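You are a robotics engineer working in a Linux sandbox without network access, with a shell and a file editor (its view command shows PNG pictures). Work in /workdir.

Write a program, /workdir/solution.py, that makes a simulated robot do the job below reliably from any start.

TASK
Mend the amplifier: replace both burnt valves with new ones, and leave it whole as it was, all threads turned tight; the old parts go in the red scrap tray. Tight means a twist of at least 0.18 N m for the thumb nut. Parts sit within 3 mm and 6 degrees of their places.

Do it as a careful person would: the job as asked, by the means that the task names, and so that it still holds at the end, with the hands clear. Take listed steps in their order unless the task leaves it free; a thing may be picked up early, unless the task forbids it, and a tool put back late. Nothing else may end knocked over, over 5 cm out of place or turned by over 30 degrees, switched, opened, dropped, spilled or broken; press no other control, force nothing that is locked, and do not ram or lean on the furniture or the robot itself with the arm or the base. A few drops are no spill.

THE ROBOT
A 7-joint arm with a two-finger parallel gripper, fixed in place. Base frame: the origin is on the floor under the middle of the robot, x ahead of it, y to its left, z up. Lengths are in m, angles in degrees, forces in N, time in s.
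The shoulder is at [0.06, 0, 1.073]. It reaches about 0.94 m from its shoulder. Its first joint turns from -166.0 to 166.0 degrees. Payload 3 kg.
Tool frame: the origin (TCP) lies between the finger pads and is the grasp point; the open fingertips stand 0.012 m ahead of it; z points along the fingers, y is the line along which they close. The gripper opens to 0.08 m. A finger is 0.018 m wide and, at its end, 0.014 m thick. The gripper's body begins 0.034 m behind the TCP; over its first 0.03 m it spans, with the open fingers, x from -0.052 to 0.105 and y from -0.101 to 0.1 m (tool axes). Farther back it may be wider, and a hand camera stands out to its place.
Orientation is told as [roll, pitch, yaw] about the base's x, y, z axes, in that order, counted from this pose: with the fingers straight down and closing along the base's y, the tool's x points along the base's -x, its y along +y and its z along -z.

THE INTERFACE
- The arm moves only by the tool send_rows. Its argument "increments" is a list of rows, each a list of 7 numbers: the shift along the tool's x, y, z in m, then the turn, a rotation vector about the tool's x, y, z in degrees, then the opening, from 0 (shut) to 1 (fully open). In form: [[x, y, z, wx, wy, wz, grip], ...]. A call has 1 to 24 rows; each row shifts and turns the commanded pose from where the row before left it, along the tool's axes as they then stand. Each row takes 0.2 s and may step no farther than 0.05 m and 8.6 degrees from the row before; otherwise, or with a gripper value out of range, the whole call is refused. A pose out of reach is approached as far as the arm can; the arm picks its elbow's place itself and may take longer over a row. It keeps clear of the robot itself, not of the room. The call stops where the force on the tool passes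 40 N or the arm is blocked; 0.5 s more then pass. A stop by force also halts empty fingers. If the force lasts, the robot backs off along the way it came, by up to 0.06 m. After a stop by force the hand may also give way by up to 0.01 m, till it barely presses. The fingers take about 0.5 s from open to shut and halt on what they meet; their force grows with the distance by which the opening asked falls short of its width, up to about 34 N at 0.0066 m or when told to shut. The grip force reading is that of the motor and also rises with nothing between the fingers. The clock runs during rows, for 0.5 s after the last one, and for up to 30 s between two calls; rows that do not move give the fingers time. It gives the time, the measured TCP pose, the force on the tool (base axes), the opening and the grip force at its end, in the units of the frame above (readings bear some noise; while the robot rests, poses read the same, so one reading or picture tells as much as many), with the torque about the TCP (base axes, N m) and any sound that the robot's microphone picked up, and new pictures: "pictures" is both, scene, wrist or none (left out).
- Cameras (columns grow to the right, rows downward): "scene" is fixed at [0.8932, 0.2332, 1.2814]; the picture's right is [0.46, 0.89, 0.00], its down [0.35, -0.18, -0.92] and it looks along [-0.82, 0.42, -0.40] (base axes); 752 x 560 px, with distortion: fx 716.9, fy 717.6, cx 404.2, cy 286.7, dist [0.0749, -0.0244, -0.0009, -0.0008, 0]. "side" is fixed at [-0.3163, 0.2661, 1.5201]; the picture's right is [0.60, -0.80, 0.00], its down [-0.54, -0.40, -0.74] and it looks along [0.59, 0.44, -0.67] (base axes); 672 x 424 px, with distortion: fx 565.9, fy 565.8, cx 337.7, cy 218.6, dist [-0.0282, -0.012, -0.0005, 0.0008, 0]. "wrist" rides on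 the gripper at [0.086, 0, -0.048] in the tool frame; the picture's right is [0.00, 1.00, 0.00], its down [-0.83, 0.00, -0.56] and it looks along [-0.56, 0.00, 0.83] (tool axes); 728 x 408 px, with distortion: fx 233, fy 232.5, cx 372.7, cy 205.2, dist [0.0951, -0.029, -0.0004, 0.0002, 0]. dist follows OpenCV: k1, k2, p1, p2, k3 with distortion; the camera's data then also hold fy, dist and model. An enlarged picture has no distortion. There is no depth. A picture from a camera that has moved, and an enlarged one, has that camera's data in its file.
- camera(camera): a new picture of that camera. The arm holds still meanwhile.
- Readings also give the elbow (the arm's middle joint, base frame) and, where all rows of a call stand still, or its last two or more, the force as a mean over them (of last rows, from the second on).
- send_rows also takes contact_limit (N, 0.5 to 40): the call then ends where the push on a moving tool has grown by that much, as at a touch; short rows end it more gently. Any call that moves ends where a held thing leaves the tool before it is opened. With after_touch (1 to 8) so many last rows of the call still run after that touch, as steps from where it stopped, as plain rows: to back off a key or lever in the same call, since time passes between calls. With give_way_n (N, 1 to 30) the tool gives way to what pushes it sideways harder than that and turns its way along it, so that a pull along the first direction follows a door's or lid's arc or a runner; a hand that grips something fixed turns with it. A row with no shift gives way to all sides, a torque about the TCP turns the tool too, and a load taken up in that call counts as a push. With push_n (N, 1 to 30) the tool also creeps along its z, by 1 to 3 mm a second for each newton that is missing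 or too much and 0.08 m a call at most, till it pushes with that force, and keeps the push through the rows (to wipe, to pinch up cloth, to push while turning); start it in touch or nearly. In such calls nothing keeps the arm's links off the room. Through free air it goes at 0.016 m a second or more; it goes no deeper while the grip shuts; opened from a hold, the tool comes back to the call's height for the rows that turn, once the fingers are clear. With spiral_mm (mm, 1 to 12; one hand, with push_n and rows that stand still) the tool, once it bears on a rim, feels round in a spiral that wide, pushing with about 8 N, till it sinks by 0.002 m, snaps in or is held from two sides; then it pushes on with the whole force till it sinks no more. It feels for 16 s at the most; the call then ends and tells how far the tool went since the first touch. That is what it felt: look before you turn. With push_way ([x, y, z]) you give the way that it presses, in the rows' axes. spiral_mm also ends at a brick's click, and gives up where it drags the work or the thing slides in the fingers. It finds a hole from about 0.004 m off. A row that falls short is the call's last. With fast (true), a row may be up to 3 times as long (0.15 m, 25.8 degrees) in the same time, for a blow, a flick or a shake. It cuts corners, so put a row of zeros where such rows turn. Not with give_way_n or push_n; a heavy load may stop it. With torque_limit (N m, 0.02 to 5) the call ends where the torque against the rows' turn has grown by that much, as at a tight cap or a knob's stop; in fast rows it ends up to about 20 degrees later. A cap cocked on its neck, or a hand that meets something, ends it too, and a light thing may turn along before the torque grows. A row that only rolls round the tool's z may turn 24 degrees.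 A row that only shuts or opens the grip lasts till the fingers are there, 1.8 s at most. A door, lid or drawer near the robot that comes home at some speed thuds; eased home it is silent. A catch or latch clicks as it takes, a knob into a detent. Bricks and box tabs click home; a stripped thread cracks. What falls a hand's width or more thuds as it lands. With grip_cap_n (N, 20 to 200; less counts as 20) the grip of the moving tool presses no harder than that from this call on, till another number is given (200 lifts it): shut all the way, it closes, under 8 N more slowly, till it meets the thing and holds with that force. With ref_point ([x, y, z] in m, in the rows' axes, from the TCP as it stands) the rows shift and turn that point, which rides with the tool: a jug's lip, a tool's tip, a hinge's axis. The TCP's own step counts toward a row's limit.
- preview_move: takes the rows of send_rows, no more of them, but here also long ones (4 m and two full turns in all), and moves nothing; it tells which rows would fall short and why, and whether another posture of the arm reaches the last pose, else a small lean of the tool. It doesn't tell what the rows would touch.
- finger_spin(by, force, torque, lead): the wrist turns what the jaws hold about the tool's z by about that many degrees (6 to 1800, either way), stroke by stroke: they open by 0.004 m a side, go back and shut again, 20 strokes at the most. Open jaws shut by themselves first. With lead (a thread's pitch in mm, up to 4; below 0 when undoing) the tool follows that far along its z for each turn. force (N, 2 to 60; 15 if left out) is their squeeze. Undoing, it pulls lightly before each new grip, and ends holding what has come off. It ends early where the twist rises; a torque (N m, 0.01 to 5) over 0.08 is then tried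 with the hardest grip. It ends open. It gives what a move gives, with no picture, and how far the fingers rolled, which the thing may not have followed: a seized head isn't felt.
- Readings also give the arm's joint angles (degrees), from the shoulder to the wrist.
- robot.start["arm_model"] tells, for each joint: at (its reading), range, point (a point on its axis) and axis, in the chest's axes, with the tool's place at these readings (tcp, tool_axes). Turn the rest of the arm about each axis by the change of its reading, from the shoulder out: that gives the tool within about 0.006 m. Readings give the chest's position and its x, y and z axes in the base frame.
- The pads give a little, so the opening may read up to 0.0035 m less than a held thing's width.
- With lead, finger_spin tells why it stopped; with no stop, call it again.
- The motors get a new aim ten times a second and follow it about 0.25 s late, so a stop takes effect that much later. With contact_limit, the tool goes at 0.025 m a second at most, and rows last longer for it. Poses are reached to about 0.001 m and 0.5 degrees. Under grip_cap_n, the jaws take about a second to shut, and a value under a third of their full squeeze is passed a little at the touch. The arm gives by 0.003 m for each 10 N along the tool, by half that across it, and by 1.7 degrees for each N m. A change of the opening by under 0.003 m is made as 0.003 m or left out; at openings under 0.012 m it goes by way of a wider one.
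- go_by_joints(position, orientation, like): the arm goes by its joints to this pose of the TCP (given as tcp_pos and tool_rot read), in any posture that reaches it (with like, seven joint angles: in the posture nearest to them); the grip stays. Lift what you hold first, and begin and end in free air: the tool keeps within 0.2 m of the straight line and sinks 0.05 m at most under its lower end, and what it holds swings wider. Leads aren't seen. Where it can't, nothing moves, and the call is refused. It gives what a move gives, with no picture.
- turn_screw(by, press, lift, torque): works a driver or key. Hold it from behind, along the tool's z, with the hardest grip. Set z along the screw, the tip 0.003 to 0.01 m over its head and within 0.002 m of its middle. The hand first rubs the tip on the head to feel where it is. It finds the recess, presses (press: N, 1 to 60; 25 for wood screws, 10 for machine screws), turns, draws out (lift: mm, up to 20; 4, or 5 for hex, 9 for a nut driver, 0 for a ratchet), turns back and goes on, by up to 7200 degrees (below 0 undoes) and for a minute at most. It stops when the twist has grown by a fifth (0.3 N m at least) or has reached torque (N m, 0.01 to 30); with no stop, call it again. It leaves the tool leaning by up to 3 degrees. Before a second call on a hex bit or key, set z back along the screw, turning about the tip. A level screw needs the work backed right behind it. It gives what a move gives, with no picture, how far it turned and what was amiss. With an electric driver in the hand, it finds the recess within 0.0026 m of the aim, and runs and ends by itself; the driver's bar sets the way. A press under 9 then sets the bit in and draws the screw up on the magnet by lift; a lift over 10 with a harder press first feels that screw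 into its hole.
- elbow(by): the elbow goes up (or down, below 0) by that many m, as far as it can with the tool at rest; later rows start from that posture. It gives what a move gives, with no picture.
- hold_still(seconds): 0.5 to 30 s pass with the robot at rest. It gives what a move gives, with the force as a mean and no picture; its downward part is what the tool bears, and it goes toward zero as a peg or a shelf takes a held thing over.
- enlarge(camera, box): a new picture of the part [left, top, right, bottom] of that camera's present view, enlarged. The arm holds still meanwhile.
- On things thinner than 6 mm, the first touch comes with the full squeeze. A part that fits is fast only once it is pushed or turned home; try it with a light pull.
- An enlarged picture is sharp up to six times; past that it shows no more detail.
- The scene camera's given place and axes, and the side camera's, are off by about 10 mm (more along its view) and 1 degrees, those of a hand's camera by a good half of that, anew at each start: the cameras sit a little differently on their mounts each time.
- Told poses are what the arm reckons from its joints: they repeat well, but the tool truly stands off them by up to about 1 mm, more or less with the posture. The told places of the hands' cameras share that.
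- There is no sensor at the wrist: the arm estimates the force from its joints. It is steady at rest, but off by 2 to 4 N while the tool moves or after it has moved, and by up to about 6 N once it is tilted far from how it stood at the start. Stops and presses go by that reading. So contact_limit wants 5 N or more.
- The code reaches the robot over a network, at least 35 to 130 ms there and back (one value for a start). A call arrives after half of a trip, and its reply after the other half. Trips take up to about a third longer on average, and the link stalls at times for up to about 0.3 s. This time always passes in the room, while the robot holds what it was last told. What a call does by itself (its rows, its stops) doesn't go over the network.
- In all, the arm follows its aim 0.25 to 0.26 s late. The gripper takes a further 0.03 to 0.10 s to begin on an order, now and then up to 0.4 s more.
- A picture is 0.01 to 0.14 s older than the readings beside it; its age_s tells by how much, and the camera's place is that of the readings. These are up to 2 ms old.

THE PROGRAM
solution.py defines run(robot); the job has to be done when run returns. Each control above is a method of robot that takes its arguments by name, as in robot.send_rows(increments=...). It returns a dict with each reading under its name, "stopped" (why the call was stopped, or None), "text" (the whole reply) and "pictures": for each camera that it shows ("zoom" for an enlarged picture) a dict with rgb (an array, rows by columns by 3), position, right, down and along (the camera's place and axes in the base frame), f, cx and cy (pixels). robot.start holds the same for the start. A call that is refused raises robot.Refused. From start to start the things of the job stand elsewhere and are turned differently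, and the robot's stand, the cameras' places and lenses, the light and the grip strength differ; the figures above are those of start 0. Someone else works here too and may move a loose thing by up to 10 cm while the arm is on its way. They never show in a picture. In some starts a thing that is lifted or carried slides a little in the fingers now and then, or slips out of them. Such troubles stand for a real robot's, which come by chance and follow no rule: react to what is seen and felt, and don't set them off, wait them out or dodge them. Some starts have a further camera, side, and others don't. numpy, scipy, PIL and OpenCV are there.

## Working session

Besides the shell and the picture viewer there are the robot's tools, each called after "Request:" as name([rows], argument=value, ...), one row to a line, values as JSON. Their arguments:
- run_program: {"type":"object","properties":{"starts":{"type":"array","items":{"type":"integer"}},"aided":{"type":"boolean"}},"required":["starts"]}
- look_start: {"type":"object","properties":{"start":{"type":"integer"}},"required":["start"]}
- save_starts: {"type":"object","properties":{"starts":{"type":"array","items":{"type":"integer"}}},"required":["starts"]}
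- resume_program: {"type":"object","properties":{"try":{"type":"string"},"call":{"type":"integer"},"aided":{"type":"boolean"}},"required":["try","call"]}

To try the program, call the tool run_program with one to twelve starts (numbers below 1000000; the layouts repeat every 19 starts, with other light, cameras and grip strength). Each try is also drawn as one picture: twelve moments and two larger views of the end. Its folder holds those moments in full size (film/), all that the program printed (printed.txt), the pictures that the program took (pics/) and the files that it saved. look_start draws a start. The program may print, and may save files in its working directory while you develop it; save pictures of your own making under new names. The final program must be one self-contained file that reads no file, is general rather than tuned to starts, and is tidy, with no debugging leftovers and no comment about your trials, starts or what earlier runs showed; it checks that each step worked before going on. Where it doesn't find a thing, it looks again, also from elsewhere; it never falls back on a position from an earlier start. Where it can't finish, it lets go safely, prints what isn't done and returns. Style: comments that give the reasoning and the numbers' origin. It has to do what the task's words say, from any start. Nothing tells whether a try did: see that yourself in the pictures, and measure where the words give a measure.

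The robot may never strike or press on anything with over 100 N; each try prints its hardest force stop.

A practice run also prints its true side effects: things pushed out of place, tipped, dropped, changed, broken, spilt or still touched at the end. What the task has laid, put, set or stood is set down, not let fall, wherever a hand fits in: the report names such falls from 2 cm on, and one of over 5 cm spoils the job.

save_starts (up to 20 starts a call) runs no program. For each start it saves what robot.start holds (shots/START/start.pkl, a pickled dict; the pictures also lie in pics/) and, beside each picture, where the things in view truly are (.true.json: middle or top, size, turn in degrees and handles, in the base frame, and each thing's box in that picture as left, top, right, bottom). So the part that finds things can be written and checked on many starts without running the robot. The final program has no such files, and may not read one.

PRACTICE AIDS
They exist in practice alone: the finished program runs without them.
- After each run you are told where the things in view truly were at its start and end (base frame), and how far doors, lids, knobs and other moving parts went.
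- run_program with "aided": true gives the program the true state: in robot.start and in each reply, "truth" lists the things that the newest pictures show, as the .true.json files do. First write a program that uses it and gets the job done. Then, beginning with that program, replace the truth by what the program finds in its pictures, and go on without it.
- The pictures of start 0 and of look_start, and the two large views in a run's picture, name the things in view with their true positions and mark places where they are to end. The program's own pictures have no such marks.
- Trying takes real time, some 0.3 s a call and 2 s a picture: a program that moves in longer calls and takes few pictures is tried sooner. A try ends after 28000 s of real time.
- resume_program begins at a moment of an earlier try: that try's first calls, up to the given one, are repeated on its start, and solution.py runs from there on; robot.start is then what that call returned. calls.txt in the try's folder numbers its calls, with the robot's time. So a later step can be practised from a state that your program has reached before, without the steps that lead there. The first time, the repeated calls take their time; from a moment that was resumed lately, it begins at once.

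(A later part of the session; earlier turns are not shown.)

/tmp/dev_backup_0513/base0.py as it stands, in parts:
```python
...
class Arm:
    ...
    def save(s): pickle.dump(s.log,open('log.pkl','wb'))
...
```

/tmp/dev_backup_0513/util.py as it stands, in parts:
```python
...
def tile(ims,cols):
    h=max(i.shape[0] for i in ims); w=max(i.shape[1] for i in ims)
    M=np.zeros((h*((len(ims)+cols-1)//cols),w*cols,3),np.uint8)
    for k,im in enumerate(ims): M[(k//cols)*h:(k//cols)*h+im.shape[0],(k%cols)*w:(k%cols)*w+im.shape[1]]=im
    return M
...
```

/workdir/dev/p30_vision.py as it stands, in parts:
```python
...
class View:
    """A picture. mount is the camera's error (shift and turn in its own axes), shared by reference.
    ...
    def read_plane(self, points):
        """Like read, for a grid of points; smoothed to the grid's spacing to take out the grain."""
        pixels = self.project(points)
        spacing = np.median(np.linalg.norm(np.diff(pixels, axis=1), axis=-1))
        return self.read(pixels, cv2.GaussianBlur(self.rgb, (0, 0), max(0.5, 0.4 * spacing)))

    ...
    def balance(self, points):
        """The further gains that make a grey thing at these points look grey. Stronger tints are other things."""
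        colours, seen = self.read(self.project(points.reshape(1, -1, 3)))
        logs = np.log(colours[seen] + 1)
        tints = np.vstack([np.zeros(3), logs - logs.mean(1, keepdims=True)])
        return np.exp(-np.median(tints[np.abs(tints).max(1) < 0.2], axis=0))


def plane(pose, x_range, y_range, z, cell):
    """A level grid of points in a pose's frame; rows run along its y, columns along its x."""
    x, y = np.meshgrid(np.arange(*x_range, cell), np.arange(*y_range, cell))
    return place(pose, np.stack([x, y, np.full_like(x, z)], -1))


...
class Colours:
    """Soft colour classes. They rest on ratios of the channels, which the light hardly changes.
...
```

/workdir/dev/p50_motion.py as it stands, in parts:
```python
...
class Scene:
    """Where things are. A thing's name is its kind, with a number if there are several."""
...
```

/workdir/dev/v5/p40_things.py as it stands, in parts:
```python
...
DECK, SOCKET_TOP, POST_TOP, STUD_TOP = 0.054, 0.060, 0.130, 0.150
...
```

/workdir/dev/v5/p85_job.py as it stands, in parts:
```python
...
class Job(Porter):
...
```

```bash
cd /workdir/dev; cat > t90.py <<'E'
from lib import *
def load(i):
    D=pickle.load(open(f'/tmp/map_{i}.pkl','rb'))
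    class R: start=D['start']
    j=Job(R); g0=j.gains.copy(); c=View(D['cal'],D['views'][0][2],g0); g=g0*c.balance(plane(D['ground'],(-0.11,0.11),(-0.015,0.04),DECK,0.004)); V=[]
    for k,(pic,told,mount,op) in enumerate(D['views']):
        v=View(pic,mount,g if k else g0); v.told=told; v.open=op; V.append(v)
    s=Scene(); s.poses=D['poses']
    return V,D['ground'],s
if __name__=='__main__':
    ims=[]
    for i in (304,306,211):
        V,ground,s=load(i); pts=plane(ground,(-0.4,0.75),(-0.45,0.05),0,0.0025)
        for v in V:
            rgb,seen=v.read_plane(pts); c=Colours(rgb,seen); im=(rgb*seen[...,None]).astype(np.uint8); im[(c.wood>0.5)&(np.indices(seen.shape).sum(0)%4==0)]=(0,0,255); ims.append(im[::-1])
    util.save('/workdir/pics/a.png',util.tile(ims,3))
E
python3 t90.py
```

```text
(no output)
```

View /workdir/pics/a.png

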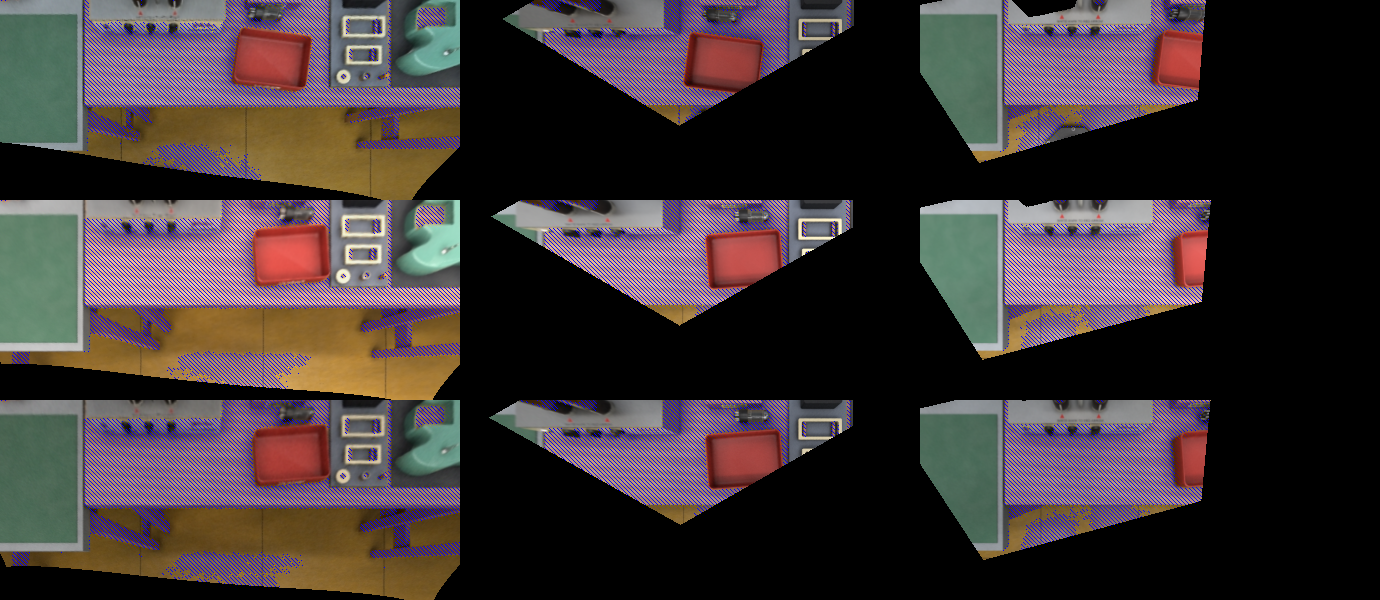

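```bash
cd /workdir/dev; ls; wc -l p*.py; cat p70_find.py
```

```text
base0.py
build.sh
dbg.py
dr
drop.py
drop2.py
e1.py
e10.py
e11.py
e2.py
e3.py
e4.py
e5.py
e6.py
e7.py
e8.py
e9.py
ed.py
final.py
layouts.pkl
lg
lib.py
logpics.py
main.py
mis
mk
mk19.py
mock.py
moved.py
offline.py
p10_geom.py
p15_shapes.py
p20_arm.py
p25_hand.py
p30_vision.py
p40_things.py
p50_motion.py
p60_plan.py
p70_find.py
p80_handle.py
p85_job.py
pv
replug.py
slips.py
t1.py
t10.py
t11.py
t12.py
t13.py
t14.py
t15.py
t16.py
t17.py
t18.py
t19.py
t2.py
t20.py
t21.py
t22.py
t23.py
t24.py
t25.py
t26.py
t27.py
t3.py
t30.py
t31.py
t32.py
t33.py
t4.py
t40.py
t41.py
t42.py
t43.py
t44.py
t5.py
t50.py
t51.py
t52.py
t53.py
t54.py
t55.py
t6.py
t60.py
t61.py
t62.py
t63.py
t64.py
t7.py
t70.py
t71.py
t72.py
t8.py
t80.py
t81.py
t82.py
t83.py
t84.py
t85.py
t86.py
t87.py
t88.py
t89.py
t9.py
t90.py
tape.py
tmp_main.py
tq.py
util.py
v1
v2
v3
v4
v5
   103 p10_geom.py
    76 p15_shapes.py
   156 p20_arm.py
    41 p25_hand.py
   273 p30_vision.py
   386 p40_things.py
   278 p50_motion.py
   190 p60_plan.py
   384 p70_find.py
   155 p80_handle.py
   550 p85_job.py
  2592 total


# ---------------------------------------------------------------------------------------------
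# Finding the things on the bench, and finding them again.
# ---------------------------------------------------------------------------------------------

NEW, OLD = ("new 0", "new 1"), ("old 0", "old 1")
# The least pattern score and outline share that are taken for the thing itself.
CONVINCING = dict(amp=(0.3, 0.45), bar=(0.4, 0.45), nut=(0.3, 0.62), tray=(0.45, 0.5), holder=(0.8, 0.45),
                  card=(0.5, 0.6), new=(0.4, 0.45), old=(0.3, 0.4))
RADIUS = dict(amp=0.13, tray=0.125, holder=0.085, bar=0.07, nut=0.03, new=0.06, old=0.06)   # that a picture needs
THREAD = 0.006          # the nut rests on the thread's start this much above its seat


def is_valve(name):
    return kind(name) in ("new", "old")


def standing(pose):
    return pose[1][2, 2] > 0.7


def middle(name, pose):
    return place(pose, [0, 0, 0.029 if is_valve(name) else DECK if name == "amp" else 0.008])


def footing(name, pose):
    """The point under a thing's middle on the level that it rests on."""
    return np.append(middle(name, pose)[:2], place(pose, SKINS[kind(name)])[:, 2].min())


def same_seat(a, b):
    """Whether two upright poses are on one pin or in one hole."""
    return standing(a) and np.linalg.norm((a[0] - b[0])[:2]) < 0.006 and abs(a[0][2] - b[0][2]) < 0.012


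def most_convincing(fits):
    return max(fits, key=lambda pose_and_share: pose_and_share[1])


class Finder(Planner):
    misses = ()             # where the jaws have shut on nothing; twice outweighs what a picture shows

    def amp(self, x=0.0, y=0.0, z=0.0):
        return place(self.scene.poses["amp"], [x, y, z])

    def front(self):
        """The azimuth that the amplifier's front panel faces."""
        return heading(-self.scene.poses["amp"][1][:, 1])

    def on_bench(self, x, y):
        return place(self.scene.frame, [x, y, 0.0])

    def on_deck(self, point):
        x, y, z = local(self.scene.poses["amp"], point)
        return abs(x) < DECK_HALF and DECK_FRONT < y < DECK_BACK and z > DECK - 0.005

    def in_tray(self, point):
        return "tray" in self.scene.poses and np.all(np.abs(local(self.scene.poses["tray"], point)[:2]) < TRAY_HALF)

    def sockets(self):
        """A valve's poses in the sockets: its mark faces the red arrow in front."""
        return [(self.amp(x, 0, SOCKET_TOP), rot_z(self.front())) for x in SOCKET_X]

    def holes(self):
        return [lifted(self.scene.poses["holder"], HOLDER_HEIGHT, x) for x in HOLE_X]

    def vacant(self, seats, but=None):
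        valves = [pose for name, pose in self.scene.poses.items() if is_valve(name) and name != but]
        return [seat for seat in seats if all(np.linalg.norm(pose[0] - seat[0]) > 0.015 for pose in valves)]

    def seats(self, name):
        """The places on the amplifier that hold a part."""
        if is_valve(name):
            return self.sockets()
        heights = dict(bar=POST_TOP, nut=NUT_SEAT)
        return [lifted(self.scene.poses["amp"], heights[name])] if name in heights else []

    def mounted(self, name):
        return name in self.scene.poses and any(same_seat(self.scene.poses[name], seat) for seat in self.seats(name))

    # The amplifier

    def find_amp(self):
        """Look down on the benches, first where the fixed cameras show the red tray."""
        pictures = self.robot.start["pictures"]
        trays = [spot_tray(View(pictures[camera])) for camera in pictures if camera != "wrist"]
        azimuths = [self.kin.azimuth(tray) + 15 for tray in trays if tray is not None]
        here = self.kin.azimuth(self.p)
        azimuths += sorted(range(-140, 141, 40), key=lambda azimuth: abs(azimuth - here))
        for azimuth in azimuths:
            # From 0.4 m over the bench, the wide hand camera takes in all of it.
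            out = self.kin.shoulder + 0.45 * direction(azimuth)
            self.travel(np.append(out[:2], BENCH_GUESS + 0.41), down(azimuth))
            view = self.picture()
            tray = spot_tray(view)
            amp = None if tray is None else spot_amp(view, tray, self.kin.shoulder)
            if amp is not None and self.calibrate(amp):
                return view, tray
        raise GiveUp("the amplifier was not found")

    def set_amp(self, amp):
        amp = amp[0], rot_z(heading(amp[1][:, 0]))
        self.scene.bench, self.scene.frame = amp[0][2], amp
        self.scene.poses.update(amp=amp, bar=lifted(amp, POST_TOP), nut=lifted(amp, NUT_SEAT))
        self.scene.poses.update(zip(OLD, self.sockets()))
        self.scene.poses["card"] = self.amp(0.42, 0.14), amp[1]         # till it is measured: a wide one

    def calibrate(self, rough):
        """Measure the amplifier from six sides, which also tells how the hand camera sits on its mount."""
        self.set_amp(rough)
        views = []
        for side, elevation, distance, lean in ((0, 75, 0.36, -20), (0, 85, 0.2, 0), (-80, 60, 0.2, 0),
                                                (0, 45, 0.18, 25), (80, 60, 0.2, 0), (170, 80, 0.22, 0)):
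            yaw = self.front() + 180 + side
            views.append(self.look(self.amp(0, -0.005, 0.10), 0.075, distance, yaw + 180, elevation,
                                   yaw=yaw, lean=lean * np.cross(-UP, direction(yaw))))

        def adjust(amp, z_doubt):
            """Fit the outlines; nine tenths of them find their edge when the fit has settled."""
            for _ in range(3):
                pose, share = fit(views, whole_amp_outlines, amp, [0.02, 0.02, z_doubt, 0.03, 0.03, 5],
                                  [0.008, 0.005, 0.003, 0.002, 0.0015, 0.001], assembled_solids(amp), calibrate=True)
                say('calibrate', pose[0], heading(pose[1][:, 0]), share, self.mount)
                self.set_amp(pose)
                if share > 0.8:
                    break
                amp = self.scene.frame
            return share > 0.7

        if adjust(sight_on_nut(views, rough), 0.005):
            # The pictures hardly tell the amplifier's height from the camera's; a touch on the nut does.
            top = self.feel_top(self.amp(z=NUT_SEAT + NUT_HEIGHT), 0.018)
            if top is not None and adjust(lifted(self.scene.frame, top - self.amp(z=NUT_SEAT + NUT_HEIGHT)[2]), 0.0001):
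                # The grey deck is lit as the parts are, so it tells the cast better than the fingers did.
                self.gains *= views[0].balance(plane(self.scene.frame, (-0.11, 0.11), (-0.015, 0.04), DECK, 0.004))
                say("gains", self.gains)
                return True
        self.mount[:], self.scene = 0, Scene()
        return False

    def move_amp(self, pose):
        """Take a new pose for the amplifier, and for all that rides on it."""
        level = np.append(pose[0][:2], self.scene.bench), rot_z(heading(pose[1][:, 0]))
        change = chain(level, inverse(self.scene.poses["amp"]))
        for name in [name for name, old in self.scene.poses.items() if name == "amp" or self.on_deck(old[0])]:
            self.scene.poses[name] = chain(change, self.scene.poses[name])

    def find_amp_again(self):
        for side in (None, 0, 60, -60):
            if side is not None:
                score, pose = spot("amp", self.wide_view(self.amp(), side), self.ground(self.amp()), 0.12)[0]
                if score < CONVINCING["amp"][0]:
                    continue
                self.move_amp(pose)
            last = self.scene.poses["amp"]
            views = self.close_views("amp", last)
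            # The red arrows give the rough place; the deck's edge alone is easily taken for the panel's lower one.
            starts = [last] + [spot("amp", view, self.ground(last[0]), 0.03)[0][1] for view in views]
            pose, share = most_convincing(self.measure("amp", views, start, rough=False) for start in starts)
            say('amp again', share, 1000 * (pose[0] - self.amp()), rotvec(pose[1] @ self.scene.poses["amp"][1].T))
            if share > CONVINCING["amp"][1]:
                # A smaller change is within this measurement's error; the first one was finer.
                moved = np.linalg.norm(place(pose, [0.05, 0, 0]) - self.amp(0.05)) > 0.0015
                return self.move_amp(pose) if moved else None
        raise GiveUp("the amplifier was not found again")

    # Loose things

    def measure(self, name, views, pose, rough=True):
        """A resting thing's pose and the share of its outlines that the views confirm.

        A rough pose may be 15 mm and 20 degrees off, any other 3 mm and 3 degrees.
        """
        outlines, solids = LOOKS[kind(name)][4], self.scene.solids(name, "bench", "clutter")
        if self.held:
            solids += SOLIDS[kind(self.held)](self.held_pose())
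        if is_valve(name):
            return self.measure_valve(views, pose, solids, rough)
        if name == "nut" and rough:
            return self.measure_nut(views, pose, solids)
        pose = hunt(views, outlines, pose, [0.005, 0.005, 0, 0, 0, 4], solids) if rough else pose
        yaw_doubt = 0.01 if name == "nut" and abs(pose[1][2, 2]) > 0.9 else 5
        return fit(views, outlines, pose, [0.01, 0.01, 0.0004, 0.05, 0.05, yaw_doubt], [0.003, 0.0015, 0.001], solids)

    def measure_nut(self, views, pose, solids):
        """On the stud it may be at any height; after a fall it may lie on its head or side, or lean."""
        if same_seat(pose, *self.seats("nut")):
            trials = [(pose, [0.001, 0.001, 0.004, 0, 0, 0])]
        else:
            level = footing("nut", pose)
            trials = [(resting("nut", level, R), [0.005, 0.005, 0, 0, 0, 0]) for R in (np.eye(3), rot_y(180))]
            trials += [(resting("nut", level, rot_z(yaw) @ rot_y(tilt)), [0.005, 0.005, 0, 0, 0, 20])
                       for yaw in range(0, 360, 60) for tilt in (NUT_LEAN, 90)]
        return most_convincing(fit(views, nut_outlines, hunt(views, nut_outlines, pose, spread, solids),
                                   np.maximum(np.divide(spread, 3), [0.002, 0.002, 0.0003, 0.05, 0.05, 0.01]),
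                                   [0.002, 0.0015, 0.001], solids) for pose, spread in trials)

    def measure_valve(self, views, pose, solids, rough):
        if standing(pose):
            pose = hunt(views, upright_outlines, pose, [0.003, 0.003, 0, 0, 0, 0], solids) if rough else pose
            return fit(views, upright_outlines, pose, [0.002, 0.002, 0.0003, 0.1, 0.1, 0.01], [0.0015, 0.001], solids)
        if "holder" in self.scene.poses:        # its shaded side and its holes would pass for the black base
            views = [view.without([place(self.scene.poses["holder"], SKINS["holder"])], 0.0005) for view in views]
        reaches = [0.002, 0.0015, 0.001]
        if not rough:
            return fit(views, valve_outlines, pose, [0.001, 0.001, 0.0002, 0.1, 0.1, 1], reaches, solids)
        level, found = footing("new", pose), []
        # On its base and its thinner glass a valve dips by 2 degrees; with its pins on the holder, by 11.
        for dip, doubt in ((2, 0.0), (11, 0.08)):
            pose = resting("new", level, rot_z(heading(pose[1][:, 2])) @ rot_y(90 + dip))
            pose = hunt(views, valve_outlines, pose, [0.006, 0.006, 0, 0, 0, 10], solids)
            pose, share = fit(views, valve_outlines, pose, [0.002, 0.002, 0.0004, 0.3, 0.3, 3], reaches, solids)
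            found.append((pose, share - doubt))
        return most_convincing(found)

    def close_views(self, name, pose):
        if is_valve(name) and not standing(pose):
            pins = heading(-pose[1][:, 2])
            sides = [(pins, 88), (pins - 50, 60), (pins + 50, 60)]
        else:
            sides = [(self.front(), 55 if is_valve(name) else 80), (self.front() + 45, 55)]
        radius = RADIUS[kind(name)]
        return [self.look(middle(name, pose), radius, 0.12 + radius, *side) for side in sides]

    def examine(self, name, pose, views=None):
        """Look closely at a place. If the thing is there, the scene takes its measured pose."""
        self.scene.poses[name] = pose
        pose, share = self.measure(name, views or self.close_views(name, pose), pose)
        del self.scene.poses[name]
        say('examine', name, share, 1000 * local(self.scene.frame, middle(name, pose)), wrap(heading(pose[1][:, 2 if is_valve(name) and not standing(pose) else 0]) - self.front() - 90))
        refuted = sum(np.linalg.norm(middle(name, pose) - point) < 0.008 for point in self.misses) > 1
        if share > CONVINCING[kind(name)][1] and not refuted and not self.sunk(name, pose):
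            self.scene.poses[name] = pose
        return name in self.scene.poses

    def sunk(self, name, pose):
        """Whether a loose thing would be inside the amplifier there; its black parts can pass for a valve."""
        if kind(name) not in SKINS or any(same_seat(pose, seat) for seat in self.seats(name)):
            return False
        return nearest(amp_solids(self.scene.poses["amp"])[2:], place(pose, SKINS[kind(name)])).min() < -0.005

    def confirm(self, name):
        """One picture from where the hand is: is the thing still in its place? A loose one's is trimmed."""
        pose = self.scene.poses[name]
        now, share = self.measure(name, [self.picture(middle(name, pose), RADIUS[kind(name)])], pose, rough=False)
        say('confirm', name, share, 1000 * (middle(name, now) - middle(name, pose)), rotvec(now[1] @ pose[1].T)[2])
        if name == "amp" or self.mounted(name):
            return share > 0.25 and np.linalg.norm(now[0] - pose[0]) < 0.0035
        if share > 0.3:
            self.scene.poses[name] = now
        return share > 0.3

    def ground(self, point, height=0.0):
        return np.append(point[:2], self.scene.bench + height), self.scene.frame[1]

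    def wide_view(self, centre, side=0.0):
        return self.look(self.ground(centre)[0], 0.19, 0.33, self.front() + side, 80)

    def pick_out(self, name, view, centre, half, heights=(0.0,)):
        """Find a thing in a wide view: the likeliest places are looked at closely till one is it."""
        self.scene.poses.pop(name, None)
        solids = self.scene.solids("bench", "clutter")
        spots = [(score, pose) for height in heights
                 for score, pose in spot(kind(name), view, self.ground(centre, height), half, solids, count=3)
                 if (self.on_deck(middle(name, pose)) if height else self.scene.inboard(pose[0]) > 0)]
        for score, pose in sorted(spots, key=lambda pair: -pair[0])[:3]:
            pose = pose[0] + TRAY_FLOOR * UP * self.in_tray(middle(name, pose)), pose[1]
            say('spot', name, score, 1000 * local(self.scene.frame, middle(name, pose)))
            views = [view] if name in ("tray", "card") else None        # large enough to be measured from afar
            if score > CONVINCING[kind(name)][0] and self.examine(name, pose, views):
                return True
        return False

    def find(self, name, near):
        """Search the seats and the bench round a place, then all over, then once more from another side."""
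        self.scene.poses.pop(name, None)
        seats = self.vacant(self.sockets() + self.holes()) if is_valve(name) else self.seats(name)

        def on_a_seat(low, high):
            return any(self.examine(name, lifted(seat, THREAD * (name == "nut"))) for seat in seats
                       if low <= np.linalg.norm((seat[0] - near)[:2]) < high)

        def on_a_level(centre, side):
            heights = [0.0] if name in ("tray", "holder") else [0.0, DECK]
            return self.pick_out(name, self.wide_view(centre, side), centre, 0.15, heights)

        centres = self.on_bench(0.29, -0.01), self.on_bench(0.0, -0.12), self.on_bench(0.0, 0.08)
        if not (on_a_seat(0.0, 0.03) or on_a_level(near, 0) or on_a_seat(0.03, np.inf)
                or any(on_a_level(centre, 0) for centre in centres)
                or any(on_a_level(centre, 120) for centre in (near, *centres))):
            raise GiveUp(f"{name} was not found")

    def find_again(self, name, last):
        """Look for a thing where it was last, and if it isn't there, round about."""
        if name == "tray" or kind(name) == "old" and self.in_tray(middle(name, last)):
            return self.check_tray([old for old in OLD if old == name or self.scrapped(old)])
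        if name == "amp" or self.mounted(name):
            self.find_amp_again()
        if name in ("amp", "card") or name in self.scene.poses and self.examine(name, self.scene.poses[name]):
            return
        self.find(name, middle(name, last))
        # The bar and the holder look alike either way round; the lesser turn is the likelier one.
        p, R = self.scene.poses[name]
        if name in ("bar", "holder") and R[:, 0] @ last[1][:, 0] < 0:
            self.scene.poses[name] = p, R @ rot_z(180)

    def scrapped(self, name):
        return name in self.scene.poses and self.in_tray(middle(name, self.scene.poses[name]))

    def check_tray(self, names):
        """These old valves should lie in the tray; any that it lacks is searched for."""
        count, poses = self.count_scrap()
        tray = self.scene.poses["tray"]
        poses += [resting("old", place(tray, [0, 0, TRAY_FLOOR]), tray[1] @ LYING)] * 2     # if they lie askew
        for k, name in enumerate(names):
            self.scene.poses[name] = poses[k]
            if count < k + 0.55:
                self.find(name, tray[0])

    def count_scrap(self):
        """Look into the tray. Returns how many valves' worth of its red is covered, and their poses."""
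        for _ in range(3):
            last = self.scene.poses["tray"]
            view = self.look(last[0], RADIUS["tray"], 0.24, self.front(), 88)
            if self.examine("tray", last, [view]):
                floor = lifted(self.scene.poses["tray"], TRAY_FLOOR)
                x, y = np.subtract(TRAY_HALF, TRAY_WALL + 0.002)
                colours = Colours(*view.read_plane(plane(floor, (-x, x), (-y, y), BASE_RADIUS, 0.001)))
                count = np.sum(colours.seen & (colours.red < 0.5)) / 2100       # mm2 of a lying valve
                spots = spot("old", view, floor, TRAY_HALF, count=2)
                say('scrap', count, [round(float(score), 2) for score, _ in spots])
                return count, [pose for score, pose in spots if score > CONVINCING["old"][0] and self.in_tray(pose[0])]
            self.find("tray", last[0])
        raise GiveUp("the tray does not stay in its place")

    def find_standing(self, names):
        """See whether new valves that are not yet found stand in the holder."""
        views = self.close_views("holder", self.scene.poses["holder"])
        for hole in self.vacant(self.holes()):
            missing = [name for name in names if name not in self.scene.poses]
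            if missing:
                self.examine(missing[0], hole, views)
        return all(name in self.scene.poses for name in names)

    def survey(self):
        overview, tray = self.find_amp()
        wide_card, corner = self.scene.poses["card"], self.amp(0.29, 0.16)
        if not self.pick_out("card", self.wide_view(corner), corner, (0.2, 0.05)):
            self.scene.poses["card"] = wide_card
        right = self.wide_view(self.amp(0.29, -0.01))
        for name, centre, half in (("tray", tray, 0.06), ("holder", self.amp(0.29, 0.03), 0.12)):
            if not self.pick_out(name, right, centre, half):
                self.find(name, centre)
        self.find_standing(NEW)
        front = self.wide_view(self.amp(0.0, -0.12))
        for name in NEW:
            if not (name in self.scene.poses or self.pick_out(name, right, self.amp(0.29, 0.03), 0.13)
                    or self.pick_out(name, front, self.amp(0, -0.12), (0.2, 0.08))):
                self.find(name, self.amp(0.36, 0.08))
        self.scene.edge, clutter = map_bench([overview, right, front], self.scene.frame, self.scene.solids("bench"))
        self.scene.clutter = [clutter]

    def locate_mark(self, name):
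        """Go round a standing valve till its mark shows; its pose is then turned to face that way."""
        pose = self.scene.poses[name]
        unseen, tried = np.ones(360, bool), []
        for _ in range(5):
            # Next comes the side with the most that is still unseen, and that was not tried yet.
            gain = ndimage.uniform_filter1d(unseen.astype(float), 110, mode="wrap")
            azimuths = np.arange(360) + heading(pose[1][:, 0])
            gain -= 0.001 * np.abs(wrap(azimuths - self.front())) + sum(np.abs(wrap(azimuths - a)) < 25 for a in tried)
            tried.append(azimuths[np.argmax(gain)])
            view = self.look(place(pose, [0, 0, 0.014]), 0.035, 0.15, tried[-1], 48)
            now, share = self.measure(name, [view], pose)
            clear = find_mark(view, now, self.scene.solids(name, "bench", "clutter"))
            say('mark', share, np.nanmax(np.append(clear, -9)), np.argmax(np.nan_to_num(clear)), int(np.isfinite(clear).sum()), 1000 * local(self.scene.frame, now[0]))
            if share < 0.35:
                raise Mishap(name, "it does not stand where it did")
            unseen &= np.isnan(clear)
            if np.any(clear > 0.2):
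                self.scene.poses[name] = now[0], now[1] @ rot_z(np.nanargmax(clear))
                return True
        return False
```

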